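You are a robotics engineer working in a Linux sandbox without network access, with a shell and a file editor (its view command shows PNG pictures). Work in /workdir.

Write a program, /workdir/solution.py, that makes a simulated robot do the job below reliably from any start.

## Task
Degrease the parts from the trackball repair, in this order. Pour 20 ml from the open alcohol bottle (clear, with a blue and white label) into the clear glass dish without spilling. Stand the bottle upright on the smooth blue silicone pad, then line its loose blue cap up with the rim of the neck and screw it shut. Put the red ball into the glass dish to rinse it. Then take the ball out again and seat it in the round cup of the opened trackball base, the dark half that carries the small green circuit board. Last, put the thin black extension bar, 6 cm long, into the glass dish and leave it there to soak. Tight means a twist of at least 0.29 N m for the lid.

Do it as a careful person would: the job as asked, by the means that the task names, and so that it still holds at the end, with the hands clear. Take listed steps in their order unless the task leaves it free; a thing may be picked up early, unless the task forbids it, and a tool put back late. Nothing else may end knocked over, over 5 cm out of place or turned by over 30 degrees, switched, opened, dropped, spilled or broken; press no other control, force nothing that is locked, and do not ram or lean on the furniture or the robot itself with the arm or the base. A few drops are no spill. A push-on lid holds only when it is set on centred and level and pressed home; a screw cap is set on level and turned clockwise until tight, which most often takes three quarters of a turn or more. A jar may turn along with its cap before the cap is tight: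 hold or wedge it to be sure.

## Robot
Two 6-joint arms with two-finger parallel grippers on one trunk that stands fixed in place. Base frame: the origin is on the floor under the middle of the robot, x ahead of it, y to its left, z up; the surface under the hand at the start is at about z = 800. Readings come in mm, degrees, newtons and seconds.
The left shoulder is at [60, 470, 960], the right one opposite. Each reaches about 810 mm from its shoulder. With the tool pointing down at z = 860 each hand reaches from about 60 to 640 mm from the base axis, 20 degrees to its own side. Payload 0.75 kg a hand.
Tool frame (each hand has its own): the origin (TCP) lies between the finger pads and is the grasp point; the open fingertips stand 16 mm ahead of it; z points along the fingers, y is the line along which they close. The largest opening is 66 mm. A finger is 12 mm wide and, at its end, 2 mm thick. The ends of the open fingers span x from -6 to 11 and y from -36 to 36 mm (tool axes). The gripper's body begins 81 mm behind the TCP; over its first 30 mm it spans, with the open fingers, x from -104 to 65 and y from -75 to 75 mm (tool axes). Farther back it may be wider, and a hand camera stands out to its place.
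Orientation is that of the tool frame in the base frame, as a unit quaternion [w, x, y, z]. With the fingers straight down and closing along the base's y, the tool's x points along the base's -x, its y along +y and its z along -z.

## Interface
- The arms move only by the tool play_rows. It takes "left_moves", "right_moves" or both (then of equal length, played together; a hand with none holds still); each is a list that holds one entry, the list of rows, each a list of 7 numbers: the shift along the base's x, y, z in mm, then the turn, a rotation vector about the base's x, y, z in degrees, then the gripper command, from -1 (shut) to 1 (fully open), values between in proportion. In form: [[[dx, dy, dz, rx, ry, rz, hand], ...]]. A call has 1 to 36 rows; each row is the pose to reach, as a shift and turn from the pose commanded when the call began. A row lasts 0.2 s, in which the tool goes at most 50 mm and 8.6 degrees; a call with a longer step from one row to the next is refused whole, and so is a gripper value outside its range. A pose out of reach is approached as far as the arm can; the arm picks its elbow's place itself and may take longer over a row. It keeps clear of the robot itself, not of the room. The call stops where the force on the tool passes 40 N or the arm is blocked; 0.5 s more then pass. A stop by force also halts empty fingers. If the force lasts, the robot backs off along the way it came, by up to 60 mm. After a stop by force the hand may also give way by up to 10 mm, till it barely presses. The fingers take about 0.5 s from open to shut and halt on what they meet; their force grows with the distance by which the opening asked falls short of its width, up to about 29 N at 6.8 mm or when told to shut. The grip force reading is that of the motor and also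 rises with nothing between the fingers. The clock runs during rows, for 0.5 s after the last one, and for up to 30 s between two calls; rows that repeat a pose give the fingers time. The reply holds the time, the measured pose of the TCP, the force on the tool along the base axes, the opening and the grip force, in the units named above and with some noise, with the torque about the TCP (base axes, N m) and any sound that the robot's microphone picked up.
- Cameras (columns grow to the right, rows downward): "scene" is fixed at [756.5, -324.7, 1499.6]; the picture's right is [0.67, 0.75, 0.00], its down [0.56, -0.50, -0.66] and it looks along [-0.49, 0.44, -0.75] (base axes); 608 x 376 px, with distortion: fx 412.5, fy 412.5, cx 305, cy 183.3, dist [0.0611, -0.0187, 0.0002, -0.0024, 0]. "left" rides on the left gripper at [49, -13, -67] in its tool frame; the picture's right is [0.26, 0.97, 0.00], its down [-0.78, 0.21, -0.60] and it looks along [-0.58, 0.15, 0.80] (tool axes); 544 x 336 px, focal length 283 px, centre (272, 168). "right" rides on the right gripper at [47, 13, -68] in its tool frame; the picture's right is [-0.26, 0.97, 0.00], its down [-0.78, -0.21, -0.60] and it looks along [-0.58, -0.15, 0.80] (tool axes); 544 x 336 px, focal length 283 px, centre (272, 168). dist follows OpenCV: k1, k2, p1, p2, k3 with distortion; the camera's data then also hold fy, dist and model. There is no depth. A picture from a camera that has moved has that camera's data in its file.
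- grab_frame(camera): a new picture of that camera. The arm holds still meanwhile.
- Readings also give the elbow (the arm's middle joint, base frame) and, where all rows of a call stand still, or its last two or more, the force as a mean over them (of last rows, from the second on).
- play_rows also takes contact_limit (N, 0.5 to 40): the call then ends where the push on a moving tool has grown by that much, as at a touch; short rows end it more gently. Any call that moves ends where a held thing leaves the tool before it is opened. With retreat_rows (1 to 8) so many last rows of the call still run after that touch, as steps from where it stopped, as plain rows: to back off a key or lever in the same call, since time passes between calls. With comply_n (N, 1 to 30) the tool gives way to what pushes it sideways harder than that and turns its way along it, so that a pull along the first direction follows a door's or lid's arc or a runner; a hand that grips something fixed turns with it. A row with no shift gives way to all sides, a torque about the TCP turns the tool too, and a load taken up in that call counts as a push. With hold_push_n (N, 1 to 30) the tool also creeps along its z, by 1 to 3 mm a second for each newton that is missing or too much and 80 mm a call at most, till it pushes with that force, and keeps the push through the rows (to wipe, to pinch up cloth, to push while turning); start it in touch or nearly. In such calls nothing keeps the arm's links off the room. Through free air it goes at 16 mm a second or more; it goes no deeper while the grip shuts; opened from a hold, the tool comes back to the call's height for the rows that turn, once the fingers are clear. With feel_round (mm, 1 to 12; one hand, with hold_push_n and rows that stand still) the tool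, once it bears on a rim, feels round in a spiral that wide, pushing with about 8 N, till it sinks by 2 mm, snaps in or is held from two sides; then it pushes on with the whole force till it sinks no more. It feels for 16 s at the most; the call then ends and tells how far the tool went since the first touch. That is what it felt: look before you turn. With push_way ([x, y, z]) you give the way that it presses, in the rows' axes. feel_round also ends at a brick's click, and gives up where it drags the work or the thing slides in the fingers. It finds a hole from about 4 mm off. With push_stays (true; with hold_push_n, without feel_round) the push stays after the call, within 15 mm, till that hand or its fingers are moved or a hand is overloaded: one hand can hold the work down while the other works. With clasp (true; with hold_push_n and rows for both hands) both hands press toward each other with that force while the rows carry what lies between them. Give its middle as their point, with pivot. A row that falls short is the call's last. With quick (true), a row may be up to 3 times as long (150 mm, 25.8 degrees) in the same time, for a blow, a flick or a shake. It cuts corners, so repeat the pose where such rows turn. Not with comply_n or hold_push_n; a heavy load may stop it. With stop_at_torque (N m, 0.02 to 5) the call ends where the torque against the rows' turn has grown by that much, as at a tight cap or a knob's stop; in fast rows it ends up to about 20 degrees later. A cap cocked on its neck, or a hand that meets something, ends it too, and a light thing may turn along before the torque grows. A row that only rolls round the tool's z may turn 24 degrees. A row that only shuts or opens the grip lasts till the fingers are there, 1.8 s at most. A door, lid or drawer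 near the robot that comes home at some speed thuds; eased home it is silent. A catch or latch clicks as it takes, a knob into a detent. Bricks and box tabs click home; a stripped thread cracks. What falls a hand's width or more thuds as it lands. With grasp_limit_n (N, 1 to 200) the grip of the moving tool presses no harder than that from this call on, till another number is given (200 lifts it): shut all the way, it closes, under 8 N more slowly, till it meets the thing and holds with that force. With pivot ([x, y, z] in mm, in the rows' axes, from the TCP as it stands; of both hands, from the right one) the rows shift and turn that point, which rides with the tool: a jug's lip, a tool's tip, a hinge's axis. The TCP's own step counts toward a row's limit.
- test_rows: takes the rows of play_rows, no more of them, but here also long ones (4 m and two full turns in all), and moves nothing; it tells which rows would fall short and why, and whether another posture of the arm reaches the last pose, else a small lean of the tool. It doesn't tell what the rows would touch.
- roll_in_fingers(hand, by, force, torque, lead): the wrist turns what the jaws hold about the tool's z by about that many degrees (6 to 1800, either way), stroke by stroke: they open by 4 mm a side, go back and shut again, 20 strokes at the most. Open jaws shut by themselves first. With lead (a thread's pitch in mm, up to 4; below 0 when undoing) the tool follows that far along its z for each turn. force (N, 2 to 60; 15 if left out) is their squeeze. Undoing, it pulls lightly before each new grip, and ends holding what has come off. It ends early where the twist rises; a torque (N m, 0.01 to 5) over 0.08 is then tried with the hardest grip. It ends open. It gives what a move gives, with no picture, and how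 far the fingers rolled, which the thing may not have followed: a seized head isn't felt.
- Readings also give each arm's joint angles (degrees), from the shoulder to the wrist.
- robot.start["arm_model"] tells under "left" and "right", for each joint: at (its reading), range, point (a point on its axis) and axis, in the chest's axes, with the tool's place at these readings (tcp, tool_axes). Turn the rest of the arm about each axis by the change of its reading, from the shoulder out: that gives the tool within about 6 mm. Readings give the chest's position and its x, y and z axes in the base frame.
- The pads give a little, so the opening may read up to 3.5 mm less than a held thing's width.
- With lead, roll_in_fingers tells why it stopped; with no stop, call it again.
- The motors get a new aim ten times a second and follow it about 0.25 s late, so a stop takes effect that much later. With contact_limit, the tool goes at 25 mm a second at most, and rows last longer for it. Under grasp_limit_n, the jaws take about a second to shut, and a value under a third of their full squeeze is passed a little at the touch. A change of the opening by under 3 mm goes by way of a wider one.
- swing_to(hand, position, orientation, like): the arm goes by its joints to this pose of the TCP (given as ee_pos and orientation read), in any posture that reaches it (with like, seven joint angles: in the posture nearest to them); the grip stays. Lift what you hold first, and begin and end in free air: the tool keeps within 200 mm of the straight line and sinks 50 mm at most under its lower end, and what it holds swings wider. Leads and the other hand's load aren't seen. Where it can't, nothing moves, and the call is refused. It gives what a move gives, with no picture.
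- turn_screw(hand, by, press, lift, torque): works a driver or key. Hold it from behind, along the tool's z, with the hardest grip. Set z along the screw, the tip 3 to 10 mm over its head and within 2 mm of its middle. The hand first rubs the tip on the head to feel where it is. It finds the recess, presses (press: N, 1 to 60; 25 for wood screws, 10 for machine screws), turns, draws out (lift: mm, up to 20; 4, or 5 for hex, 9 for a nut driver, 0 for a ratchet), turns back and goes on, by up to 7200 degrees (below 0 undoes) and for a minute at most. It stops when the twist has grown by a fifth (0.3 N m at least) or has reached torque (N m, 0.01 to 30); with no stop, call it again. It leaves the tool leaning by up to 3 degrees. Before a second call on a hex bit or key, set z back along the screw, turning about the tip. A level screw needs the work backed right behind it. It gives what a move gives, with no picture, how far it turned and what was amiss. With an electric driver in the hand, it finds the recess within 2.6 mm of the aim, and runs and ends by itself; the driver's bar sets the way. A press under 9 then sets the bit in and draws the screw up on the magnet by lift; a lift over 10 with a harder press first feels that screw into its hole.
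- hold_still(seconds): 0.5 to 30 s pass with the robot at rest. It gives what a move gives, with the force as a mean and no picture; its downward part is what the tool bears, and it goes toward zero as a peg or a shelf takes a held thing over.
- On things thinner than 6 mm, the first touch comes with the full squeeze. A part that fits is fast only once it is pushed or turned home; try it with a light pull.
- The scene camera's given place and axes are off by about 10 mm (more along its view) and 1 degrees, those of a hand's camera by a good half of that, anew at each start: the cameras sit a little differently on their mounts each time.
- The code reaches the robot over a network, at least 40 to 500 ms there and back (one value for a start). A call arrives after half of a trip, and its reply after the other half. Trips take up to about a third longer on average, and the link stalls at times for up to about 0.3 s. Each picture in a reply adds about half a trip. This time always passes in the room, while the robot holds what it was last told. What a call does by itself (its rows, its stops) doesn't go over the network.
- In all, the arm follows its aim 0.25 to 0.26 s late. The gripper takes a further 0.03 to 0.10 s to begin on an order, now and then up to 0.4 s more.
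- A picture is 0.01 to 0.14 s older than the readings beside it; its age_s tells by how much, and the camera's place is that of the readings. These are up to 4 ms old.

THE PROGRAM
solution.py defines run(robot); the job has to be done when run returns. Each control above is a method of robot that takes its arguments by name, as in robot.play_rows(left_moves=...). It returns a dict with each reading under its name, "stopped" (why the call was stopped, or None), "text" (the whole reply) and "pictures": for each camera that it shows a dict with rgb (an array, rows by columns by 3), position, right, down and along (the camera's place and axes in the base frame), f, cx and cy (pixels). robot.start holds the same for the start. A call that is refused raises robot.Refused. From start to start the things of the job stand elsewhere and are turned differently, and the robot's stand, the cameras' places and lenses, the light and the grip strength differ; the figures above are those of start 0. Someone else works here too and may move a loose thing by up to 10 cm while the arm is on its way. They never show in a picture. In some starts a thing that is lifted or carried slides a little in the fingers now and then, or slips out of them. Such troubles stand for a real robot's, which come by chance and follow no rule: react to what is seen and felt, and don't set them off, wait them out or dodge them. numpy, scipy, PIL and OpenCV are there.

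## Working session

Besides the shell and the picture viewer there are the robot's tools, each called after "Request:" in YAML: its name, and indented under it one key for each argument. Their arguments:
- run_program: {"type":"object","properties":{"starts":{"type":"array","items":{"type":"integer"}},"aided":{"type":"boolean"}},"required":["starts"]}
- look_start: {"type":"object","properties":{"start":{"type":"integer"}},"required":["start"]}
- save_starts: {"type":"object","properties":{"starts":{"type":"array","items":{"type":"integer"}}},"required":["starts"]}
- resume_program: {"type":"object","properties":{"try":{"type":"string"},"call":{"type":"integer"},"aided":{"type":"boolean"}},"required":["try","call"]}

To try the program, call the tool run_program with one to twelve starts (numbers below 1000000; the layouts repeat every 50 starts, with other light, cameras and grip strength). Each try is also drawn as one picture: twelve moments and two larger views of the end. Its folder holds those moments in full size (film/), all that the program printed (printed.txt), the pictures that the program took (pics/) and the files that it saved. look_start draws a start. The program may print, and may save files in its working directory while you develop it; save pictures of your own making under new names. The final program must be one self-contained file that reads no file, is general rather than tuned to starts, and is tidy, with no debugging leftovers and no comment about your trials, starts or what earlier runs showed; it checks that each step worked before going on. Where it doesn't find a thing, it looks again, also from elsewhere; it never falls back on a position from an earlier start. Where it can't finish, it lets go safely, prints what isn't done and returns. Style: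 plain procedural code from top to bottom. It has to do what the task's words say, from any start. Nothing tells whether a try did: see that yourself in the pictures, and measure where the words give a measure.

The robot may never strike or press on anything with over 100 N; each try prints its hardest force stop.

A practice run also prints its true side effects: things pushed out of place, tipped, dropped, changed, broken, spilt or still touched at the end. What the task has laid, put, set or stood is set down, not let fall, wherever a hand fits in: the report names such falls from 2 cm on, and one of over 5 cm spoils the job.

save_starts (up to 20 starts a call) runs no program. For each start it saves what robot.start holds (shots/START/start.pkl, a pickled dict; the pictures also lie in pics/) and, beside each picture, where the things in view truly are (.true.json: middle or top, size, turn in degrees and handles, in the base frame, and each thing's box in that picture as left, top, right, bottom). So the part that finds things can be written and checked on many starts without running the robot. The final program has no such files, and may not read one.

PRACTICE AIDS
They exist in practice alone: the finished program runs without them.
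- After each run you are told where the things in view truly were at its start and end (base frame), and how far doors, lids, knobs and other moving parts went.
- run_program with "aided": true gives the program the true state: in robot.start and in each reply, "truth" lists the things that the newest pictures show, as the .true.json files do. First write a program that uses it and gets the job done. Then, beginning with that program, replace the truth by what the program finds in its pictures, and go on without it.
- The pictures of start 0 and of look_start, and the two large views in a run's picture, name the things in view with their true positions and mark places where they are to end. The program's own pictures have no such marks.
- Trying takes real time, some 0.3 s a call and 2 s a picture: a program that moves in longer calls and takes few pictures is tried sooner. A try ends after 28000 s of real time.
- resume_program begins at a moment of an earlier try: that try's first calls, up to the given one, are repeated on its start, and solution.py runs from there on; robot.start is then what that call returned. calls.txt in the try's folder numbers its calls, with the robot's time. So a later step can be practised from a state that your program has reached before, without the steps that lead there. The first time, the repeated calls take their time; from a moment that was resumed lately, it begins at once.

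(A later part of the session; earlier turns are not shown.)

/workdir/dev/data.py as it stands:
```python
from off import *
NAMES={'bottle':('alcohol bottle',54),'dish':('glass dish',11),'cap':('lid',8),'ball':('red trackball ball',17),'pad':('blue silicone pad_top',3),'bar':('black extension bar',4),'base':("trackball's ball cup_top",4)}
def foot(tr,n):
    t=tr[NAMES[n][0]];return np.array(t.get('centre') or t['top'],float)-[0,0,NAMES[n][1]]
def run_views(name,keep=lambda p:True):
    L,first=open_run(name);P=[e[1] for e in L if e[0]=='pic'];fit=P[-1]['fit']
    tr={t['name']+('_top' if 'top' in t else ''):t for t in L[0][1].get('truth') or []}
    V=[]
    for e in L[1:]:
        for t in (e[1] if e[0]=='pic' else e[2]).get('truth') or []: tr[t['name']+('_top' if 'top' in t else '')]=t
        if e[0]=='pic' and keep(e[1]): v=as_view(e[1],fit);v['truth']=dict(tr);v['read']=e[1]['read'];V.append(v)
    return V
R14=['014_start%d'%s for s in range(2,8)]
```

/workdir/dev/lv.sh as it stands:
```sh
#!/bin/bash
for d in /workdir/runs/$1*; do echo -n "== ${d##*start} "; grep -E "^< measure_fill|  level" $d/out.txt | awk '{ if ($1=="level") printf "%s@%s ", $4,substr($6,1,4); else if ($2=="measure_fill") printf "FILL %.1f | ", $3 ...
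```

Request:
run_program:
  starts: [301,303,305,308,311,314,317,322,326,330,335,339]
  aided: true

```text
start 301: the program ran to its end; ended at 191 s after 76 calls; force stops 0; side effects: alcohol is still touched; picture: runs/037_start301/film.png
truly, at the start (base frame, mm): alcohol bottle middle [378.0, -20.0, 854.0], turned -111.0 degrees; glass dish middle [396.0, -123.0, 811.0], turned -119.0 degrees; blue silicone pad top [420.0, 100.0, 803.0], turned -90.0 degrees; red trackball ball middle [500.0, -240.0, 824.0], turned -90.0 degrees; trackball's ball cup top [591.0, -5.0, 807.0], turned -90.0 degrees; black extension bar middle [558.0, -100.0, 807.0], turned -90.0 degrees; blue silicone pad middle [420.0, 100.0, 801.0], turned -90.0 degrees; lid middle [460.0, -30.0, 808.0], turned -90.0 degrees; small white dish middle [500.0, -240.0, 810.0], turned -90.0 degrees; battery test button middle [512.0, -300.0, 819.0], slid to -0.0 (shut 0.0, open 2.0); battery tester middle [550.0, -300.0, 816.0], turned -90.0 degrees; grey and purple screwdriver middle [645.0, -134.0, 814.0], turned 97.0 degrees; trackball base middle [614.0, -21.0, 814.0], turned -90.0 degrees
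truly, at the end (base frame, mm): alcohol bottle middle [378.0, -16.0, 865.0], turned -110.0 degrees; glass dish middle [396.0, -123.0, 811.0], turned -119.0 degrees; blue silicone pad top [420.0, 100.0, 803.0], turned -90.0 degrees; red trackball ball middle [500.0, -240.0, 824.0], turned -90.0 degrees; trackball's ball cup top [591.0, -5.0, 807.0], turned -90.0 degrees; black extension bar middle [558.0, -100.0, 807.0], turned -90.0 degrees; lid middle [460.0, -30.0, 808.0], turned -90.0 degrees; blue silicone pad middle [420.0, 100.0, 801.0], turned -90.0 degrees; trackball base middle [614.0, -21.0, 814.0], turned -90.0 degrees; small white dish middle [500.0, -240.0, 810.0], turned -90.0 degrees; grey and purple screwdriver middle [645.0, -134.0, 814.0], turned 97.0 degrees; green grid mat middle [651.0, 49.0, 801.0], turned -90.0 degrees; battery test button middle [512.0, -300.0, 819.0], slid to -0.0 (shut 0.0, open 2.0); small nut socket middle [685.0, 80.0, 815.0], turned -90.0 degrees; scroll wheel middle [702.0, 18.0, 821.0], turned to 0.0 degrees (shut 0.0, open 360.0); trackball top shell middle [713.0, -24.0, 820.0], turned -90.0 degrees
truly, parts that move: battery test button slides from 0 (shut) to 2 (open) mm: -0 at the start, -0 to -0 on the way, -0 at the end; crocodile clip jaw turns from 0 (shut) to 24 (open) degrees: -0 at the start, -0 to -0 on the way, -0 at the end; scroll wheel turns from 0 (shut) to 360 (open) degrees: 0 at the start, 0 to 0 on the way, 0 at the end; battery tester contact slides from 0 (shut) to 3 (open) mm: -0 at the start, -0 to -0 on the way, -0 at the end
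EXCEPTION , in w
    try: r=g(*a,**k)
           ~^^^^^^^^
  File "solution.py", line 1160, in take_bottle
    raise Trouble("the bottle slid in the fingers")
<run_path>.Trouble: the bottle slid in the fingers

start 303: the program ran to its end; ended at 371 s after 180 calls; force stops 0; side effects: none; picture: runs/037_start303/film.png
truly, at the start (base frame, mm): alcohol bottle middle [254.0, 117.0, 854.0], turned -110.0 degrees; glass dish middle [391.0, -109.0, 811.0], turned 12.0 degrees; blue silicone pad top [420.0, 200.0, 803.0], turned -90.0 degrees; red trackball ball middle [500.0, -140.0, 824.0], turned -90.0 degrees; trackball's ball cup top [591.0, 95.0, 807.0], turned -90.0 degrees; black extension bar middle [558.0, 0.0, 807.0], turned -90.0 degrees; blue silicone pad middle [420.0, 200.0, 801.0], turned -90.0 degrees; lid middle [460.0, 70.0, 808.0], turned -90.0 degrees; small white dish middle [500.0, -140.0, 810.0], turned -90.0 degrees; battery test button middle [512.0, -200.0, 819.0], slid to -0.0 (shut 0.0, open 2.0); battery tester middle [550.0, -200.0, 816.0], turned -90.0 degrees; trackball base middle [614.0, 79.0, 814.0], turned -90.0 degrees; green grid mat middle [651.0, 149.0, 801.0], turned -90.0 degrees
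truly, at the end (base frame, mm): alcohol bottle middle [407.0, 174.0, 857.0], turned -130.0 degrees; glass dish middle [391.0, -109.0, 811.0], turned 12.0 degrees; red trackball ball middle [500.0, -140.0, 824.0], turned -90.0 degrees; trackball's ball cup top [591.0, 95.0, 807.0], turned -90.0 degrees; black extension bar middle [558.0, 0.0, 807.0], turned -90.0 degrees; lid middle [460.0, 70.0, 808.0], turned -90.0 degrees; blue silicone pad middle [420.0, 200.0, 801.0], turned -90.0 degrees; trackball base middle [614.0, 79.0, 814.0], turned -90.0 degrees; small white dish middle [500.0, -140.0, 810.0], turned -90.0 degrees; green grid mat middle [651.0, 149.0, 801.0], turned -90.0 degrees; grey and purple screwdriver middle [645.0, -34.0, 814.0], turned 97.0 degrees; scroll wheel middle [702.0, 118.0, 821.0], turned to 0.0 degrees (shut 0.0, open 360.0); crocodile clip jaw middle [685.0, 197.0, 816.0], turned to -0.0 degrees (shut 0.0, open 24.0); battery test button middle [512.0, -200.0, 819.0], slid to -0.0 (shut 0.0, open 2.0); trackball top shell middle [713.0, 76.0, 820.0], turned -90.0 degrees; battery tester middle [550.0, -200.0, 816.0], turned -90.0 degrees
truly, parts that move: battery test button slides from 0 (shut) to 2 (open) mm: -0 at the start, -0 to -0 on the way, -0 at the end; cooling fan rotor turns from 0 (shut) to 360 (open) degrees: -0 at the start, -0 to -0 on the way, -0 at the end; scroll wheel turns from 0 (shut) to 360 (open) degrees: 0 at the start, 0 to 0 on the way, 0 at the end; battery tester contact slides from 0 (shut) to 3 (open) mm: -0 at the start, -0 to -0 on the way, -0 at the end; crocodile clip jaw turns from 0 (shut) to 24 (open) degrees: -0 at the start, -0 to -0 on the way, -0 at the end
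Poured 19.9 ml.

start 305: the program ran to its end; ended at 170 s after 71 calls; force stops 0; side effects: alcohol is still touched; picture: runs/037_start305/film.png
truly, at the start (base frame, mm): alcohol bottle middle [309.0, -29.0, 854.0], turned 148.0 degrees; glass dish middle [319.0, -145.0, 811.0], turned 44.0 degrees; blue silicone pad top [420.0, 150.0, 803.0], turned -90.0 degrees; red trackball ball middle [500.0, -190.0, 824.0], turned -90.0 degrees; trackball's ball cup top [591.0, 45.0, 807.0], turned -90.0 degrees; black extension bar middle [558.0, -50.0, 807.0], turned -90.0 degrees; battery test button middle [512.0, -250.0, 819.0], slid to -0.0 (shut 0.0, open 2.0); small white dish middle [500.0, -190.0, 810.0], turned -90.0 degrees; battery tester middle [550.0, -250.0, 816.0], turned -90.0 degrees; blue silicone pad middle [420.0, 150.0, 801.0], turned -90.0 degrees; cooling fan rotor middle [560.0, -390.0, 810.0], turned to -0.0 degrees (shut 0.0, open 360.0); lid middle [460.0, 20.0, 808.0], turned -90.0 degrees; small cooling fan middle [560.0, -390.0, 809.0], turned -90.0 degrees; cooling fan lead middle [694.0, -331.0, 860.0]; steel screw dish middle [665.0, -285.0, 809.0], turned -90.0 degrees; grey and purple screwdriver middle [645.0, -84.0, 814.0], turned 97.0 degrees
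truly, at the end (base frame, mm): alcohol bottle middle [308.0, -28.0, 864.0], turned 146.0 degrees; glass dish middle [319.0, -145.0, 811.0], turned 44.0 degrees; blue silicone pad top [420.0, 150.0, 803.0], turned -90.0 degrees; red trackball ball middle [500.0, -190.0, 824.0], turned -90.0 degrees; trackball's ball cup top [591.0, 45.0, 807.0], turned -90.0 degrees; black extension bar middle [558.0, -50.0, 807.0], turned -90.0 degrees; lid middle [460.0, 20.0, 808.0], turned -90.0 degrees; blue silicone pad middle [420.0, 150.0, 801.0], turned -90.0 degrees; small white dish middle [500.0, -190.0, 810.0], turned -90.0 degrees; battery test button middle [512.0, -250.0, 819.0], slid to -0.0 (shut 0.0, open 2.0); trackball base middle [614.0, 29.0, 814.0], turned -90.0 degrees; grey and purple screwdriver middle [645.0, -84.0, 814.0], turned 97.0 degrees; battery tester middle [550.0, -250.0, 816.0], turned -90.0 degrees; green grid mat middle [651.0, 99.0, 801.0], turned -90.0 degrees; 2.2 mm cross screwdriver bit middle [702.0, -77.0, 813.0], turned 97.0 degrees; trackball top shell middle [713.0, 26.0, 820.0], turned -90.0 degrees
truly, parts that move: battery test button slides from 0 (shut) to 2 (open) mm: -0 at the start, -0 to -0 on the way, -0 at the end; cooling fan rotor turns from 0 (shut) to 360 (open) degrees: -0 at the start, -0 to -0 on the way, -0 at the end; charge button slides from 0 (shut) to 2 (open) mm: -0 at the start, -0 to -0 on the way, -0 at the end; scroll wheel turns from 0 (shut) to 360 (open) degrees: 0 at the start, 0 to 0 on the way, 0 at the end; crocodile clip jaw turns from 0 (shut) to 24 (open) degrees: -0 at the start, -0 to -0 on the way, -0 at the end; battery tester contact slides from 0 (shut) to 3 (open) mm: -0 at the start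, -0 to -0 on the way, -0 at the end
EXCEPTION , in w
    try: r=g(*a,**k)
           ~^^^^^^^^
  File "solution.py", line 1160, in take_bottle
    raise Trouble("the bottle slid in the fingers")
<run_path>.Trouble: the bottle slid in the fingers

start 308: the program ran to its end; ended at 334 s after 167 calls; force stops 0; side effects: none; picture: runs/037_start308/film.png
truly, at the start (base frame, mm): alcohol bottle middle [327.0, -63.0, 854.0], turned 75.0 degrees; glass dish middle [429.0, -80.0, 811.0], turned 124.0 degrees; blue silicone pad top [420.0, 150.0, 803.0], turned -90.0 degrees; red trackball ball middle [500.0, -190.0, 824.0], turned -90.0 degrees; trackball's ball cup top [591.0, 45.0, 807.0], turned -90.0 degrees; black extension bar middle [558.0, -50.0, 807.0], turned -90.0 degrees; blue silicone pad middle [420.0, 150.0, 801.0], turned -90.0 degrees; lid middle [460.0, 20.0, 808.0], turned -90.0 degrees; small white dish middle [500.0, -190.0, 810.0], turned -90.0 degrees; battery test button middle [512.0, -250.0, 819.0], slid to -0.0 (shut 0.0, open 2.0); battery tester middle [550.0, -250.0, 816.0], turned -90.0 degrees; cooling fan rotor middle [560.0, -390.0, 810.0], turned to -0.0 degrees (shut 0.0, open 360.0); small cooling fan middle [560.0, -390.0, 809.0], turned -90.0 degrees; trackball base middle [614.0, 29.0, 814.0], turned -90.0 degrees; grey and purple screwdriver middle [645.0, -84.0, 814.0], turned 97.0 degrees
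truly, at the end (base frame, mm): alcohol bottle middle [412.0, 136.0, 857.0], turned 79.0 degrees; glass dish middle [429.0, -80.0, 811.0], turned 124.0 degrees; blue silicone pad top [420.0, 150.0, 803.0], turned -90.0 degrees; red trackball ball middle [500.0, -190.0, 824.0], turned -90.0 degrees; trackball's ball cup top [591.0, 45.0, 807.0], turned -90.0 degrees; black extension bar middle [558.0, -50.0, 807.0], turned -90.0 degrees; blue silicone pad middle [420.0, 150.0, 801.0], turned -90.0 degrees; lid middle [460.0, 20.0, 808.0], turned -90.0 degrees; trackball base middle [614.0, 29.0, 814.0], turned -90.0 degrees; green grid mat middle [651.0, 99.0, 801.0], turned -90.0 degrees; small nut socket middle [685.0, 178.0, 815.0], turned -90.0 degrees; crocodile clip jaw middle [685.0, 147.0, 816.0], turned to -0.0 degrees (shut 0.0, open 24.0); steel crocodile clip middle [685.0, 149.0, 813.0], turned -90.0 degrees; small nut socket middle [685.0, 130.0, 815.0], turned -90.0 degrees; battery test button middle [512.0, -250.0, 819.0], slid to -0.0 (shut 0.0, open 2.0); scroll wheel middle [702.0, 68.0, 821.0], turned to 0.0 degrees (shut 0.0, open 360.0)
truly, parts that move: battery test button slides from 0 (shut) to 2 (open) mm: -0 at the start, -0 to -0 on the way, -0 at the end; cooling fan rotor turns from 0 (shut) to 360 (open) degrees: -0 at the start, -0 to -0 on the way, -0 at the end; charge button slides from 0 (shut) to 2 (open) mm: -0 at the start, -0 to -0 on the way, -0 at the end; left charger contact slides from 0 (shut) to 3 (open) mm: -0 at the start, -0 to -0 on the way, -0 at the end; right charger contact slides from 0 (shut) to 3 (open) mm: -0 at the start, -0 to -0 on the way, -0 at the end; crocodile clip jaw turns from 0 (shut) to 24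 (open) degrees: -0 at the start, -0 to -0 on the way, -0 at the end; scroll wheel turns from 0 (shut) to 360 (open) degrees: 0 at the start, 0 to 0 on the way, 0 at the end; battery tester contact slides from 0 (shut) to 3 (open) mm: -0 at the start, -0 to -0 on the way, -0 at the end
Poured 19.8 ml.

start 311: the program ran to its end; ended at 613 s after 334 calls; force stops 0; side effects: none; picture: runs/037_start311/film.png
truly, at the start (base frame, mm): alcohol bottle middle [304.0, 108.0, 854.0], turned 137.0 degrees; glass dish middle [361.0, -143.0, 811.0], turned 115.0 degrees; blue silicone pad top [420.0, 150.0, 803.0], turned -90.0 degrees; red trackball ball middle [500.0, -190.0, 824.0], turned -90.0 degrees; trackball's ball cup top [591.0, 45.0, 807.0], turned -90.0 degrees; black extension bar middle [558.0, -50.0, 807.0], turned -90.0 degrees; blue silicone pad middle [420.0, 150.0, 801.0], turned -90.0 degrees; lid middle [460.0, 20.0, 808.0], turned -90.0 degrees; small white dish middle [500.0, -190.0, 810.0], turned -90.0 degrees; battery test button middle [512.0, -250.0, 819.0], slid to -0.0 (shut 0.0, open 2.0); battery tester middle [550.0, -250.0, 816.0], turned -90.0 degrees; trackball base middle [614.0, 29.0, 814.0], turned -90.0 degrees; grey and purple screwdriver middle [645.0, -84.0, 814.0], turned 97.0 degrees; cooling fan rotor middle [560.0, -390.0, 810.0], turned to -0.0 degrees (shut 0.0, open 360.0); small cooling fan middle [560.0, -390.0, 809.0], turned -90.0 degrees; green grid mat middle [651.0, 99.0, 801.0], turned -90.0 degrees
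truly, at the end (base frame, mm): alcohol bottle middle [412.0, 139.0, 857.0], turned 129.0 degrees; glass dish middle [361.0, -143.0, 811.0], turned 115.0 degrees; blue silicone pad top [420.0, 150.0, 803.0], turned -90.0 degrees; red trackball ball middle [500.0, -190.0, 824.0], turned -90.0 degrees; trackball's ball cup top [591.0, 45.0, 807.0], turned -90.0 degrees; black extension bar middle [558.0, -50.0, 807.0], turned -90.0 degrees; blue silicone pad middle [420.0, 150.0, 801.0], turned -90.0 degrees; lid middle [460.0, 20.0, 808.0], turned -90.0 degrees; trackball base middle [614.0, 29.0, 814.0], turned -90.0 degrees; green grid mat middle [651.0, 99.0, 801.0], turned -90.0 degrees; small white dish middle [500.0, -190.0, 810.0], turned -90.0 degrees; grey and purple screwdriver middle [645.0, -84.0, 814.0], turned 97.0 degrees; scroll wheel middle [702.0, 68.0, 821.0], turned to 0.0 degrees (shut 0.0, open 360.0); battery test button middle [512.0, -250.0, 819.0], slid to -0.0 (shut 0.0, open 2.0); trackball top shell middle [713.0, 26.0, 820.0], turned -90.0 degrees; light blue bit case middle [729.0, 159.0, 811.0], turned -90.0 degrees
truly, parts that move: battery test button slides from 0 (shut) to 2 (open) mm: -0 at the start, -0 to -0 on the way, -0 at the end; cooling fan rotor turns from 0 (shut) to 360 (open) degrees: -0 at the start, -0 to -0 on the way, -0 at the end; charge button slides from 0 (shut) to 2 (open) mm: -0 at the start, -0 to -0 on the way, -0 at the end; scroll wheel turns from 0 (shut) to 360 (open) degrees: 0 at the start, 0 to 0 on the way, 0 at the end; crocodile clip jaw turns from 0 (shut) to 24 (open) degrees: -0 at the start, -0 to -0 on the way, -0 at the end; battery tester contact slides from 0 (shut) to 3 (open) mm: -0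 at the start, -0 to -0 on the way, -0 at the end
Poured 19.5 ml.

start 314: the program ran to its end; ended at 349 s after 179 calls; force stops 0; side effects: none; picture: runs/037_start314/film.png
truly, at the start (base frame, mm): alcohol bottle middle [291.0, 78.0, 854.0], turned -65.0 degrees; glass dish middle [348.0, -110.0, 811.0], turned -64.0 degrees; blue silicone pad top [420.0, 150.0, 803.0], turned -90.0 degrees; red trackball ball middle [500.0, -190.0, 824.0], turned -90.0 degrees; trackball's ball cup top [591.0, 45.0, 807.0], turned -90.0 degrees; black extension bar middle [558.0, -50.0, 807.0], turned -90.0 degrees; blue silicone pad middle [420.0, 150.0, 801.0], turned -90.0 degrees; small white dish middle [500.0, -190.0, 810.0], turned -90.0 degrees; battery test button middle [512.0, -250.0, 819.0], slid to -0.0 (shut 0.0, open 2.0); lid middle [460.0, 20.0, 808.0], turned -90.0 degrees; battery tester middle [550.0, -250.0, 816.0], turned -90.0 degrees; cooling fan rotor middle [560.0, -390.0, 810.0], turned to -0.0 degrees (shut 0.0, open 360.0); small cooling fan middle [560.0, -390.0, 809.0], turned -90.0 degrees; grey and purple screwdriver middle [645.0, -84.0, 814.0], turned 97.0 degrees; trackball base middle [614.0, 29.0, 814.0], turned -90.0 degrees; steel screw dish middle [665.0, -285.0, 809.0], turned -90.0 degrees
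truly, at the end (base frame, mm): alcohol bottle middle [414.0, 140.0, 857.0], turned -77.0 degrees; glass dish middle [348.0, -110.0, 811.0], turned -64.0 degrees; blue silicone pad top [420.0, 150.0, 803.0], turned -90.0 degrees; red trackball ball middle [500.0, -190.0, 824.0], turned -90.0 degrees; trackball's ball cup top [591.0, 45.0, 807.0], turned -90.0 degrees; black extension bar middle [558.0, -50.0, 807.0], turned -90.0 degrees; blue silicone pad middle [420.0, 150.0, 801.0], turned -90.0 degrees; lid middle [460.0, 20.0, 808.0], turned -90.0 degrees; green grid mat middle [651.0, 99.0, 801.0], turned -90.0 degrees; trackball base middle [614.0, 29.0, 814.0], turned -90.0 degrees; trackball top shell middle [713.0, 26.0, 820.0], turned -90.0 degrees; grey and purple screwdriver middle [645.0, -84.0, 814.0], turned 97.0 degrees; steel rule middle [811.0, 108.0, 800.0], turned -90.0 degrees; small white dish middle [500.0, -190.0, 810.0], turned -90.0 degrees; battery test button middle [512.0, -250.0, 819.0], slid to -0.0 (shut 0.0, open 2.0); cooling fan rotor middle [560.0, -390.0, 810.0], turned to -0.0 degrees (shut 0.0, open 360.0)
truly, parts that move: battery test button slides from 0 (shut) to 2 (open) mm: -0 at the start, -0 to -0 on the way, -0 at the end; cooling fan rotor turns from 0 (shut) to 360 (open) degrees: -0 at the start, -0 to -0 on the way, -0 at the end; crocodile clip jaw turns from 0 (shut) to 24 (open) degrees: -0 at the start, -0 to -0 on the way, -0 at the end; charge button slides from 0 (shut) to 2 (open) mm: -0 at the start, -0 to -0 on the way, -0 at the end; scroll wheel turns from 0 (shut) to 360 (open) degrees: 0 at the start, 0 to 0 on the way, 0 at the end; battery tester contact slides from 0 (shut) to 3 (open) mm: -0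 at the start, -0 to -0 on the way, -0 at the end
Poured 19.5 ml.

start 317: the program ran to its end; ended at 363 s after 170 calls; force stops 0; side effects: none; picture: runs/037_start317/film.png
truly, at the start (base frame, mm): alcohol bottle middle [240.0, -64.0, 854.0], turned 1.0 degrees; glass dish middle [391.0, -173.0, 811.0], turned -51.0 degrees; blue silicone pad top [420.0, 100.0, 803.0], turned -90.0 degrees; red trackball ball middle [500.0, -240.0, 824.0], turned -90.0 degrees; trackball's ball cup top [591.0, -5.0, 807.0], turned -90.0 degrees; black extension bar middle [558.0, -100.0, 807.0], turned -90.0 degrees; blue silicone pad middle [420.0, 100.0, 801.0], turned -90.0 degrees; lid middle [460.0, -30.0, 808.0], turned -90.0 degrees; small white dish middle [500.0, -240.0, 810.0], turned -90.0 degrees; battery test button middle [512.0, -300.0, 819.0], slid to -0.0 (shut 0.0, open 2.0); battery tester middle [550.0, -300.0, 816.0], turned -90.0 degrees; trackball base middle [614.0, -21.0, 814.0], turned -90.0 degrees; grey and purple screwdriver middle [645.0, -134.0, 814.0], turned 97.0 degrees; green grid mat middle [651.0, 49.0, 801.0], turned -90.0 degrees; cooling fan rotor middle [560.0, -440.0, 810.0], turned to -0.0 degrees (shut 0.0, open 360.0); small cooling fan middle [560.0, -440.0, 809.0], turned -90.0 degrees
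truly, at the end (base frame, mm): alcohol bottle middle [418.0, 102.0, 857.0], turned -7.0 degrees; glass dish middle [391.0, -173.0, 811.0], turned -51.0 degrees; blue silicone pad top [420.0, 100.0, 803.0], turned -90.0 degrees; red trackball ball middle [500.0, -240.0, 824.0], turned -90.0 degrees; trackball's ball cup top [591.0, -5.0, 807.0], turned -90.0 degrees; black extension bar middle [558.0, -100.0, 807.0], turned -90.0 degrees; blue silicone pad middle [420.0, 100.0, 801.0], turned -90.0 degrees; lid middle [460.0, -30.0, 808.0], turned -90.0 degrees; green grid mat middle [651.0, 49.0, 801.0], turned -90.0 degrees; trackball base middle [614.0, -21.0, 814.0], turned -90.0 degrees; light blue bit case middle [729.0, 108.0, 811.0], turned -90.0 degrees; scroll wheel middle [702.0, 18.0, 821.0], turned to 0.0 degrees (shut 0.0, open 360.0); white swab pot middle [730.0, 335.0, 825.0], turned -90.0 degrees; trackball top shell middle [713.0, -24.0, 820.0], turned -90.0 degrees; cotton swab middle [746.0, 330.0, 845.0], turned -74.0 degrees; battery test button middle [512.0, -300.0, 819.0], slid to -0.0 (shut 0.0, open 2.0)
truly, parts that move: battery test button slides from 0 (shut) to 2 (open) mm: -0 at the start, -0 to -0 on the way, -0 at the end; cooling fan rotor turns from 0 (shut) to 360 (open) degrees: -0 at the start, -0 to -0 on the way, -0 at the end; crocodile clip jaw turns from 0 (shut) to 24 (open) degrees: -0 at the start, -0 to -0 on the way, -0 at the end; charge button slides from 0 (shut) to 2 (open) mm: -0 at the start, -0 to -0 on the way, -0 at the end; scroll wheel turns from 0 (shut) to 360 (open) degrees: 0 at the start, 0 to 0 on the way, 0 at the end; battery tester contact slides from 0 (shut) to 3 (open) mm: -0 at the start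, -0 to -0 on the way, -0 at the end
Poured 19.8 ml.

start 322: the program ran to its end; ended at 373 s after 190 calls; force stops 0; side effects: none; picture: runs/037_start322/film.png
truly, at the start (base frame, mm): alcohol bottle middle [368.0, 44.0, 854.0], turned 12.0 degrees; glass dish middle [326.0, -118.0, 811.0], turned -31.0 degrees; blue silicone pad top [420.0, 150.0, 803.0], turned -90.0 degrees; red trackball ball middle [500.0, -190.0, 824.0], turned -90.0 degrees; trackball's ball cup top [591.0, 45.0, 807.0], turned -90.0 degrees; black extension bar middle [558.0, -50.0, 807.0], turned -90.0 degrees; blue silicone pad middle [420.0, 150.0, 801.0], turned -90.0 degrees; lid middle [460.0, 20.0, 808.0], turned -90.0 degrees; small white dish middle [500.0, -190.0, 810.0], turned -90.0 degrees; trackball base middle [614.0, 29.0, 814.0], turned -90.0 degrees; battery test button middle [512.0, -250.0, 819.0], slid to -0.0 (shut 0.0, open 2.0); green grid mat middle [651.0, 99.0, 801.0], turned -90.0 degrees; small nut socket middle [685.0, 131.0, 815.0], turned -90.0 degrees; crocodile clip jaw middle [685.0, 147.0, 816.0], turned to -0.0 degrees (shut 0.0, open 24.0); battery tester middle [550.0, -250.0, 816.0], turned -90.0 degrees; small nut socket middle [685.0, 178.0, 815.0], turned -90.0 degrees
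truly, at the end (base frame, mm): alcohol bottle middle [414.0, 142.0, 857.0], turned 8.0 degrees; glass dish middle [326.0, -118.0, 811.0], turned -31.0 degrees; blue silicone pad top [420.0, 150.0, 803.0], turned -90.0 degrees; red trackball ball middle [500.0, -190.0, 824.0], turned -90.0 degrees; trackball's ball cup top [591.0, 45.0, 807.0], turned -90.0 degrees; black extension bar middle [558.0, -50.0, 807.0], turned -90.0 degrees; blue silicone pad middle [420.0, 150.0, 801.0], turned -90.0 degrees; lid middle [460.0, 20.0, 808.0], turned -90.0 degrees; green grid mat middle [651.0, 99.0, 801.0], turned -90.0 degrees; small nut socket middle [685.0, 178.0, 815.0], turned -90.0 degrees; crocodile clip jaw middle [685.0, 147.0, 816.0], turned to -0.0 degrees (shut 0.0, open 24.0); trackball base middle [614.0, 29.0, 814.0], turned -90.0 degrees; small nut socket middle [685.0, 131.0, 815.0], turned -90.0 degrees; 2.2 mm cross screwdriver bit middle [702.0, 160.0, 815.0], turned -90.0 degrees; 1.4 mm cross screwdriver bit middle [702.0, 153.0, 815.0], turned -90.0 degrees; 2.7 mm cross screwdriver bit middle [702.0, 145.0, 815.0], turned -90.0 degrees
truly, parts that move: battery test button slides from 0 (shut) to 2 (open) mm: -0 at the start, -0 to -0 on the way, -0 at the end; crocodile clip jaw turns from 0 (shut) to 24 (open) degrees: -0 at the start, -0 to -0 on the way, -0 at the end; cooling fan rotor turns from 0 (shut) to 360 (open) degrees: -0 at the start, -0 to -0 on the way, -0 at the end; charge button slides from 0 (shut) to 2 (open) mm: -0 at the start, -0 to -0 on the way, -0 at the end; left charger contact slides from 0 (shut) to 3 (open) mm: -0 at the start, -0 to -0 on the way, -0 at the end; right charger contact slides from 0 (shut) to 3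 (open) mm: -0 at the start, -0 to -0 on the way, -0 at the end; scroll wheel turns from 0 (shut) to 360 (open) degrees: 0 at the start, 0 to 0 on the way, 0 at the end; battery tester contact slides from 0 (shut) to 3 (open) mm: -0 at the start, -0 to -0 on the way, -0 at the end
Poured 20.1 ml.

start 326: the program ran to its end; ended at 387 s after 188 calls; force stops 0; side effects: none; picture: runs/037_start326/film.png
truly, at the start (base frame, mm): alcohol bottle middle [270.0, -32.0, 854.0], turned 42.0 degrees; glass dish middle [335.0, -159.0, 811.0], turned 33.0 degrees; blue silicone pad top [420.0, 150.0, 803.0], turned -90.0 degrees; red trackball ball middle [500.0, -190.0, 824.0], turned -90.0 degrees; trackball's ball cup top [591.0, 45.0, 807.0], turned -90.0 degrees; black extension bar middle [558.0, -50.0, 807.0], turned -90.0 degrees; battery test button middle [512.0, -250.0, 819.0], slid to -0.0 (shut 0.0, open 2.0); small white dish middle [500.0, -190.0, 810.0], turned -90.0 degrees; battery tester middle [550.0, -250.0, 816.0], turned -90.0 degrees; blue silicone pad middle [420.0, 150.0, 801.0], turned -90.0 degrees; lid middle [460.0, 20.0, 808.0], turned -90.0 degrees; cooling fan rotor middle [560.0, -390.0, 810.0], turned to -0.0 degrees (shut 0.0, open 360.0); small cooling fan middle [560.0, -390.0, 809.0], turned -90.0 degrees; grey and purple screwdriver middle [645.0, -84.0, 814.0], turned 97.0 degrees; steel screw dish middle [665.0, -285.0, 809.0], turned -90.0 degrees; cooling fan lead middle [694.0, -331.0, 860.0]
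truly, at the end (base frame, mm): alcohol bottle middle [414.0, 142.0, 857.0], turned 37.0 degrees; glass dish middle [335.0, -159.0, 811.0], turned 33.0 degrees; blue silicone pad top [420.0, 150.0, 803.0], turned -90.0 degrees; red trackball ball middle [500.0, -190.0, 824.0], turned -90.0 degrees; trackball's ball cup top [591.0, 45.0, 807.0], turned -90.0 degrees; black extension bar middle [558.0, -50.0, 807.0], turned -90.0 degrees; blue silicone pad middle [420.0, 150.0, 801.0], turned -90.0 degrees; lid middle [460.0, 20.0, 808.0], turned -90.0 degrees; trackball base middle [614.0, 29.0, 814.0], turned -90.0 degrees; green grid mat middle [651.0, 99.0, 801.0], turned -90.0 degrees; small nut socket middle [685.0, 178.0, 815.0], turned -90.0 degrees; crocodile clip jaw middle [685.0, 147.0, 816.0], turned to -0.0 degrees (shut 0.0, open 24.0); steel crocodile clip middle [685.0, 150.0, 813.0], turned -90.0 degrees; small nut socket middle [685.0, 131.0, 815.0], turned -90.0 degrees; scroll wheel middle [702.0, 68.0, 821.0], turned to 0.0 degrees (shut 0.0, open 360.0); battery test button middle [512.0, -250.0, 819.0], slid to -0.0 (shut 0.0, open 2.0)
truly, parts that move: battery test button slides from 0 (shut) to 2 (open) mm: -0 at the start, -0 to -0 on the way, -0 at the end; cooling fan rotor turns from 0 (shut) to 360 (open) degrees: -0 at the start, -0 to -0 on the way, -0 at the end; crocodile clip jaw turns from 0 (shut) to 24 (open) degrees: -0 at the start, -0 to -0 on the way, -0 at the end; scroll wheel turns from 0 (shut) to 360 (open) degrees: 0 at the start, 0 to 0 on the way, 0 at the end; battery tester contact slides from 0 (shut) to 3 (open) mm: -0 at the start, -0 to -0 on the way, -0 at the end
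Poured 18.6 ml.

start 330: the program ran to its end; ended at 335 s after 172 calls; force stops 0; side effects: none; picture: runs/037_start330/film.png
truly, at the start (base frame, mm): alcohol bottle middle [372.0, 28.0, 854.0], turned 14.0 degrees; glass dish middle [370.0, -107.0, 811.0], turned 164.0 degrees; blue silicone pad top [420.0, 150.0, 803.0], turned -90.0 degrees; red trackball ball middle [500.0, -190.0, 824.0], turned -90.0 degrees; trackball's ball cup top [591.0, 45.0, 807.0], turned -90.0 degrees; black extension bar middle [558.0, -50.0, 807.0], turned -90.0 degrees; blue silicone pad middle [420.0, 150.0, 801.0], turned -90.0 degrees; lid middle [460.0, 20.0, 808.0], turned -90.0 degrees; small white dish middle [500.0, -190.0, 810.0], turned -90.0 degrees; battery test button middle [512.0, -250.0, 819.0], slid to -0.0 (shut 0.0, open 2.0); battery tester contact middle [548.0, -250.0, 828.0], slid to -0.0 (shut 0.0, open 3.0); trackball base middle [614.0, 29.0, 814.0], turned -90.0 degrees; battery tester middle [550.0, -250.0, 816.0], turned -90.0 degrees; green grid mat middle [651.0, 99.0, 801.0], turned -90.0 degrees; grey and purple screwdriver middle [645.0, -84.0, 814.0], turned 97.0 degrees; crocodile clip jaw middle [685.0, 147.0, 816.0], turned to -0.0 degrees (shut 0.0, open 24.0)
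truly, at the end (base frame, mm): alcohol bottle middle [415.0, 144.0, 857.0], turned 11.0 degrees; glass dish middle [370.0, -107.0, 811.0], turned 164.0 degrees; blue silicone pad top [420.0, 150.0, 803.0], turned -90.0 degrees; red trackball ball middle [500.0, -190.0, 824.0], turned -90.0 degrees; trackball's ball cup top [591.0, 45.0, 807.0], turned -90.0 degrees; black extension bar middle [558.0, -50.0, 807.0], turned -90.0 degrees; blue silicone pad middle [420.0, 150.0, 801.0], turned -90.0 degrees; lid middle [460.0, 20.0, 808.0], turned -90.0 degrees; green grid mat middle [651.0, 99.0, 801.0], turned -90.0 degrees; small nut socket middle [685.0, 178.0, 815.0], turned -90.0 degrees; crocodile clip jaw middle [685.0, 147.0, 816.0], turned to -0.0 degrees (shut 0.0, open 24.0); trackball base middle [614.0, 29.0, 814.0], turned -90.0 degrees; small nut socket middle [685.0, 131.0, 815.0], turned -90.0 degrees; 2.4 mm cross screwdriver bit middle [702.0, 182.0, 815.0], turned -90.0 degrees; 1.7 mm cross screwdriver bit middle [702.0, 175.0, 815.0], turned -90.0 degrees; 3.0 mm cross screwdriver bit middle [702.0, 168.0, 815.0], turned -90.0 degrees
truly, parts that move: battery test button slides from 0 (shut) to 2 (open) mm: -0 at the start, -0 to -0 on the way, -0 at the end; battery tester contact slides from 0 (shut) to 3 (open) mm: -0 at the start, -0 to -0 on the way, -0 at the end; crocodile clip jaw turns from 0 (shut) to 24 (open) degrees: -0 at the start, -0 to -0 on the way, -0 at the end; cooling fan rotor turns from 0 (shut) to 360 (open) degrees: -0 at the start, -0 to -0 on the way, -0 at the end; scroll wheel turns from 0 (shut) to 360 (open) degrees: 0 at the start, 0 to 0 on the way, 0 at the end
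Poured 19.5 ml.

start 335: the program ran to its end; ended at 184 s after 71 calls; force stops 0; side effects: alcohol is still touched; picture: runs/037_start335/film.png
truly, at the start (base frame, mm): alcohol bottle middle [328.0, 2.0, 854.0], turned 163.0 degrees; glass dish middle [324.0, -120.0, 811.0], turned 45.0 degrees; blue silicone pad top [420.0, 150.0, 803.0], turned -90.0 degrees; red trackball ball middle [500.0, -190.0, 824.0], turned -90.0 degrees; trackball's ball cup top [591.0, 45.0, 807.0], turned -90.0 degrees; black extension bar middle [558.0, -50.0, 807.0], turned -90.0 degrees; blue silicone pad middle [420.0, 150.0, 801.0], turned -90.0 degrees; lid middle [460.0, 20.0, 808.0], turned -90.0 degrees; small white dish middle [500.0, -190.0, 810.0], turned -90.0 degrees; battery test button middle [512.0, -250.0, 819.0], slid to -0.0 (shut 0.0, open 2.0); trackball base middle [614.0, 29.0, 814.0], turned -90.0 degrees; battery tester middle [550.0, -250.0, 816.0], turned -90.0 degrees; green grid mat middle [651.0, 99.0, 801.0], turned -90.0 degrees; grey and purple screwdriver middle [645.0, -84.0, 814.0], turned 97.0 degrees; scroll wheel middle [702.0, 68.0, 821.0], turned to 0.0 degrees (shut 0.0, open 360.0); trackball top shell middle [713.0, 26.0, 820.0], turned -90.0 degrees
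truly, at the end (base frame, mm): alcohol bottle middle [327.0, 3.0, 883.0], turned 163.0 degrees; glass dish middle [324.0, -120.0, 811.0], turned 45.0 degrees; blue silicone pad top [420.0, 150.0, 803.0], turned -90.0 degrees; red trackball ball middle [500.0, -190.0, 824.0], turned -90.0 degrees; trackball's ball cup top [591.0, 45.0, 807.0], turned -90.0 degrees; black extension bar middle [558.0, -50.0, 807.0], turned -90.0 degrees; lid middle [460.0, 20.0, 808.0], turned -90.0 degrees; blue silicone pad middle [420.0, 150.0, 801.0], turned -90.0 degrees; small white dish middle [500.0, -190.0, 810.0], turned -90.0 degrees; trackball base middle [614.0, 29.0, 814.0], turned -90.0 degrees; battery test button middle [512.0, -250.0, 819.0], slid to -0.0 (shut 0.0, open 2.0); grey and purple screwdriver middle [645.0, -84.0, 814.0], turned 97.0 degrees; green grid mat middle [651.0, 99.0, 801.0], turned -90.0 degrees; battery tester middle [550.0, -250.0, 816.0], turned -90.0 degrees; scroll wheel middle [702.0, 68.0, 821.0], turned to 0.0 degrees (shut 0.0, open 360.0); trackball top shell middle [713.0, 26.0, 820.0], turned -90.0 degrees
truly, parts that move: battery test button slides from 0 (shut) to 2 (open) mm: -0 at the start, -0 to -0 on the way, -0 at the end; scroll wheel turns from 0 (shut) to 360 (open) degrees: 0 at the start, 0 to 0 on the way, 0 at the end; cooling fan rotor turns from 0 (shut) to 360 (open) degrees: -0 at the start, -0 to -0 on the way, -0 at the end; charge button slides from 0 (shut) to 2 (open) mm: -0 at the start, -0 to -0 on the way, -0 at the end; left charger contact slides from 0 (shut) to 3 (open) mm: -0 at the start, -0 to -0 on the way, -0 at the end; right charger contact slides from 0 (shut) to 3 (open) mm: -0 at the start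, -0 to -0 on the way, -0 at the end; crocodile clip jaw turns from 0 (shut) to 24 (open) degrees: -0 at the start, -0 to -0 on the way, -0 at the end; battery tester contact slides from 0 (shut) to 3 (open) mm: -0 at the start, -0 to -0 on the way, -0 at the end
EXCEPTION ^^^^
  File "solution.py", line 1009, in check_hold
    raise Trouble("the %s does not sit in the fingers as it should" % name)
<run_path>.Trouble: the bottle does not sit in the fingers as it should

start 339: the program ran to its end; ended at 306 s after 157 calls; force stops 0; side effects: none; picture: runs/037_start339/film.png
truly, at the start (base frame, mm): alcohol bottle middle [298.0, -3.0, 854.0], turned 117.0 degrees; glass dish middle [413.0, -33.0, 811.0], turned 157.0 degrees; blue silicone pad top [420.0, 200.0, 803.0], turned -90.0 degrees; red trackball ball middle [500.0, -140.0, 824.0], turned -90.0 degrees; trackball's ball cup top [591.0, 95.0, 807.0], turned -90.0 degrees; black extension bar middle [558.0, 0.0, 807.0], turned -90.0 degrees; lid middle [460.0, 70.0, 808.0], turned -90.0 degrees; blue silicone pad middle [420.0, 200.0, 801.0], turned -90.0 degrees; small white dish middle [500.0, -140.0, 810.0], turned -90.0 degrees; battery test button middle [512.0, -200.0, 819.0], slid to -0.0 (shut 0.0, open 2.0); battery tester contact middle [548.0, -200.0, 828.0], slid to -0.0 (shut 0.0, open 3.0); battery tester middle [550.0, -200.0, 816.0], turned -90.0 degrees; grey and purple screwdriver middle [645.0, -34.0, 814.0], turned 97.0 degrees; trackball base middle [614.0, 79.0, 814.0], turned -90.0 degrees
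truly, at the end (base frame, mm): alcohol bottle middle [406.0, 175.0, 857.0], turned 111.0 degrees; glass dish middle [413.0, -33.0, 811.0], turned 157.0 degrees; blue silicone pad top [420.0, 200.0, 803.0], turned -90.0 degrees; red trackball ball middle [500.0, -140.0, 824.0], turned -90.0 degrees; trackball's ball cup top [591.0, 95.0, 807.0], turned -90.0 degrees; black extension bar middle [558.0, 0.0, 807.0], turned -90.0 degrees; blue silicone pad middle [420.0, 200.0, 801.0], turned -90.0 degrees; lid middle [460.0, 70.0, 808.0], turned -90.0 degrees; trackball base middle [614.0, 79.0, 814.0], turned -90.0 degrees; small white dish middle [500.0, -140.0, 810.0], turned -90.0 degrees; green grid mat middle [651.0, 149.0, 801.0], turned -90.0 degrees; grey and purple screwdriver middle [645.0, -34.0, 814.0], turned 97.0 degrees; scroll wheel middle [702.0, 118.0, 821.0], turned to 0.0 degrees (shut 0.0, open 360.0); small nut socket middle [685.0, 228.0, 815.0], turned -90.0 degrees; battery test button middle [512.0, -200.0, 819.0], slid to -0.0 (shut 0.0, open 2.0); trackball top shell middle [713.0, 76.0, 820.0], turned -90.0 degrees
truly, parts that move: battery test button slides from 0 (shut) to 2 (open) mm: -0 at the start, -0 to -0 on the way, -0 at the end; battery tester contact slides from 0 (shut) to 3 (open) mm: -0 at the start, -0 to -0 on the way, -0 at the end; charge button slides from 0 (shut) to 2 (open) mm: -0 at the start, -0 to -0 on the way, -0 at the end; cooling fan rotor turns from 0 (shut) to 360 (open) degrees: -0 at the start, -0 to -0 on the way, -0 at the end; scroll wheel turns from 0 (shut) to 360 (open) degrees: 0 at the start, 0 to 0 on the way, 0 at the end; crocodile clip jaw turns from 0 (shut) to 24 (open) degrees: -0 at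 the start, -0 to -0 on the way, -0 at the end
Poured 19.7 ml.
```

```bash
cd /workdir; dev/lv.sh 037; tail -22 runs/037_start335/out.txt | cut -c1-200; grep -B8 -A2 TROUBLE runs/037_start301/out.txt | head -14| cut -c1-200
```

```text
== 301 FILL 78.6 | 
== 303 FILL 78.6 | 0.0@64.9 0.0@79.9 8.7@78.3 8.7@78.2 13.2@79.0 13.5@79.0 17.2@79.9 16.9@79.9 17.2@80.5 17.2@80.5 18.2@80.8 18.2@80.8 19.3@81.1 19.5@81.1 20.1@81.4 19.8@81.4 FILL 57.8 | 
== 305 FILL 78.6 | 
== 308 FILL 77.4 | 0.0@65.6 0.0@80.4 13.2@78.2 13.2@78.1 17.2@79.1 16.9@79.0 17.2@79.7 17.2@79.7 18.0@80.0 18.0@80.1 19.3@80.5 18.2@80.5 18.5@80.4 19.5@80.5 20.1@80.5 FILL 59.4 | 
== 311 FILL 78.3 | 0.0@64.9 0.0@80.0 11.6@78.2 12.1@78.3 11.9@79.0 11.6@79.0 11.9@80.0 12.4@80.0 13.5@80.5 13.5@80.5 17.2@81.5 17.2@81.5 17.4@81.9 17.4@81.9 17.4@82.2 17.7@82.2 FILL 60.8 | 17.7@64.6 17.7@80.3 17.7@77.5 17.7@77.5 17.7@77.8 17.4@77.9 17.7@78.5 17.4@78.5 17.4@78.7 17.4@78.7 18.0@79.1 18.0@79.1 18.0@79.7 18.0@79.5 18.0@79.9 18.0@79.9 18.5@80.2 18.5@80.2 19.8@80.7 19.3@80.5 19.8@80.5 19.5@80.5 FILL 58.9 | 
== 314 FILL 78.8 | 0.0@65.2 0.0@80.0 9.5@77.9 9.5@77.9 13.5@78.8 13.2@78.8 17.2@79.6 17.2@79.6 17.7@80.1 18.2@80.1 18.7@80.5 18.5@80.5 19.3@80.5 18.7@80.5 19.5@80.9 19.5@80.9 FILL 58.9 | 
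== 317 FILL 78.8 | 0.0@65.1 0.0@80.0 10.3@77.9 10.0@77.9 12.1@78.7 12.4@78.7 16.1@79.6 16.6@79.6 19.0@80.2 19.5@80.2 19.8@80.3 19.8@80.3 FILL 58.6 | 
== 322 FILL 78.6 | 0.0@65.0 0.0@80.0 11.1@78.4 11.4@78.4 15.1@78.9 15.1@78.9 18.2@79.7 18.2@79.7 18.5@80.0 18.5@80.0 18.0@80.4 18.2@80.3 19.0@80.6 18.7@80.6 19.5@80.8 19.3@80.8 19.3@81.2 19.3@81.2 20.3@81.2 19.8@81.2 FILL 58.1 | 
== 326 FILL 78.8 | 0.0@64.9 0.0@80.0 9.5@78.1 9.5@78.1 13.2@78.8 12.9@78.8 12.9@79.8 13.2@79.8 15.8@80.3 15.8@80.3 18.2@81.2 18.5@81.2 17.7@81.2 18.0@81.2 18.0@81.6 18.0@81.5 18.7@82.0 18.5@82.0 FILL 60.0 | 
== 330 FILL 78.8 | 0.0@65.6 0.0@80.1 11.6@78.4 11.6@78.2 14.5@79.2 14.0@79.2 18.2@79.9 18.2@79.9 18.2@79.9 18.2@79.9 19.3@80.5 19.0@80.5 19.8@80.6 19.3@80.6 FILL 58.6 | 
== 335 FILL 78.8 | 
== 339 FILL 78.8 | 0.0@66.0 0.0@80.4 12.1@78.2 12.1@78.2 15.3@78.9 15.6@78.9 19.5@79.7 19.3@79.7 19.5@80.1 19.8@80.1 FILL 59.4 | 
  File "solution.py", line 1733, in run
    if 'exp' in globals(): begin(robot);exp(robot)
                                        ~~~^^^^^^^
  File "solution.py", line 1786, in exp
    survey();pour()
             ~~~~^^
  File "solution.py", line 1763, in w
    try: r=g(*a,**k)
           ~^^^^^^^^
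  File "solution.py", line 1308, in pour
    take_bottle(np.clip(apart(dish, SHOULDER["right"]) / 5 - 40, 57, 72))
    ~~~~~~~~~~~^^^^^^^^^^^^^^^^^^^^^^^^^^^^^^^^^^^^^^^^^^^^^^^^^^^^^^^^^^
  File "solution.py", line 1763, in w
    try: r=g(*a,**k)
           ~^^^^^^^^
  File "solution.py", line 1159, in take_bottle
    if check_hold("right") > 8:
       ~~~~~~~~~~^^^^^^^^^
  File "solution.py", line 1009, in check_hold
    raise Trouble("the %s does not sit in the fingers as it should" % name)
<run_path>.Trouble: the bottle does not sit in the fingers as it should

  fit 66 bottle r [386.5 47.5 855.4] moved [-3.4 -1.3 -0.1] tilt 0.0 sup 0.12 vis 1.00 err [8.5 67.5 1.4] T 0
> grasp right bottle lean 58 swing 30
  fit 69 bottle r [383.1 -18.6 852.9] moved [1.2 1.6 -2.1] tilt 0.0 sup 0.83 vis 0.72 err [5.1 1.4 -1.1] T 0
  fit 71 bottle r [383.1 -19.0 852.9] moved [-0.1 -0.3 0.1] tilt 0.0 sup 0.52 vis 0.79 err [5.1 1.0 -1.1] T 0
  @ 73  right [383.0 -18.0 857.3] err [1.0 2.3 -1.7] [-0.1 -0.1 0.0] q [42 32 104 100 37 -125] lag [0.02 -0.26 -0.63 0.46 0.17 -0.26] F [-9.6 -10.5 5.8] M [-0.12 -0.04 0.06] gap 41.8
    bottle[378 -20 854]/0/-111.0
  fit 76 bottle r [383.0 -16.0 879.1] moved [0.8 3.8 -0.9] tilt 2.0 sup 0.00 vis 0.65 err [5.0 0.0 14.1] T 1
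  fit 76 bottle r [382.8 -16.4 866.8] moved [1.2 8.7 -4.7] tilt 6.4 sup 0.47 vis 0.70 err [4.8 -0.4 1.8] T 1
  TROUBLE 76 take_bottle the bottle slid in the fingers
  TROUBLE 76 pour the bottle slid in the fingers
Traceback (most recent call last):
  File "solution.py", line 1733, in run
```

```bash
cd /workdir; grep -B10 -m1 TROUBLE runs/037_start335/out.txt | cut -c1-200; ls runs/037_start335/pics | tail -4; cat dev/at.py
```

```text
  fit 71 bottle r [329.7 4.9 876.7] moved [0.3 2.0 -3.7] tilt 0.6 sup 0.03 vis 0.42 err [2.7 1.9 -5.3] T 0
  fit 71 bottle r [329.7 4.5 875.4] moved [0.3 7.0 3.3] tilt 1.0 sup 0.02 vis 0.45 err [2.7 1.5 -6.6] T 0
  fit 71 bottle r [329.6 4.7 865.7] moved [0.3 -2.7 -5.8] tilt 1.0 sup 0.00 vis 0.62 err [2.6 1.7 -16.3] T 0
  fit 71 bottle r [329.5 5.7 876.5] moved [0.2 -7.3 -3.4] tilt 1.9 sup 0.03 vis 0.45 err [2.5 2.7 -5.5] T 0
  fit 71 bottle r [329.4 10.6 889.2] moved [0.0 2.2 0.4] tilt 9.9 sup 0.00 vis 0.42 err [2.4 7.6 7.2] T 0
  fit 71 bottle r [329.1 3.8 888.9] moved [-0.3 5.4 -0.4] tilt 3.1 sup 0.00 vis 0.32 err [2.1 0.8 6.9] T 0
  fit 71 bottle r [328.8 2.6 884.9] moved [-0.7 9.7 3.9] tilt 0.3 sup 0.03 vis 0.33 err [1.8 -0.4 2.9] T 0
  fit 71 bottle r [329.5 4.8 863.6] moved [0.3 1.8 1.1] tilt 1.0 sup 0.00 vis 0.63 err [2.5 1.8 -18.4] T 0
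  fit 71 bottle r [329.6 4.3 851.6] moved [0.5 1.4 -1.8] tilt 9.3 sup 0.00 vis 0.67 err [2.6 1.3 -30.4] T 0
  fit 71 bottle r [330.2 7.6 895.8] moved [0.6 4.7 -2.6] tilt 5.7 sup 0.00 vis 0.38 err [3.2 4.6 13.8] T 0
  TROUBLE 71 take_bottle the bottle does not sit in the fingers as it should
087_right.json
087_right.png
091_right.json
091_right.png
from data import *
def at(run,call):
    """state just before the given picture call, and that picture's view"""
    L,first=open_run(run)
    st,rd,tr=pickle.loads(pickle.load(open('/workdir/runs/%s/states.pkl'%run,'rb'))[call-1])
    state.update(st)
    p=[e[1] for e in L if e[0]=='pic' and e[1]['call']==call][0]
    v=as_view(p);tr.update(v['truth']);v['truth']=tr
    return v
def overlay(v,name,pose,s=3,crop=None,mask=True,found=True,reach=1.5):
    im=u8(v['rgb']*((0.6+0.4*v['free'][...,None]) if mask else 1));im=cv2.resize(im,None,fx=s,fy=s,interpolation=cv2.INTER_CUBIC)
    p,R=pose
    for pts,col in edges_of(name,(v['place']-p)@R):
        X=p+pts@R.T;uv=project(v,X)
        n,t,c,sh=find_edge(v,X,col,reach)
        for a,nn,tt,cc in zip(uv,n,t,c):
            cv2.circle(im,tuple(np.int32((a+.5)*s)),1,(255,255,0) if cc>.5 else (255,0,0),-1)
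    if crop:
        c=np.int32((project(v,(p+MIDDLE[name]*R[:,2])[None])[0])*s);w,h=crop
        im=np.pad(im,((h,h),(w,w),(0,0)));c=np.clip(c,0,[v['rgb'].shape[1]*s,v['rgb'].shape[0]*s]);im=im[c[1]+h//2:c[1]+h+h//2,c[0]+w//2:c[0]+w+w//2]
    return im
```

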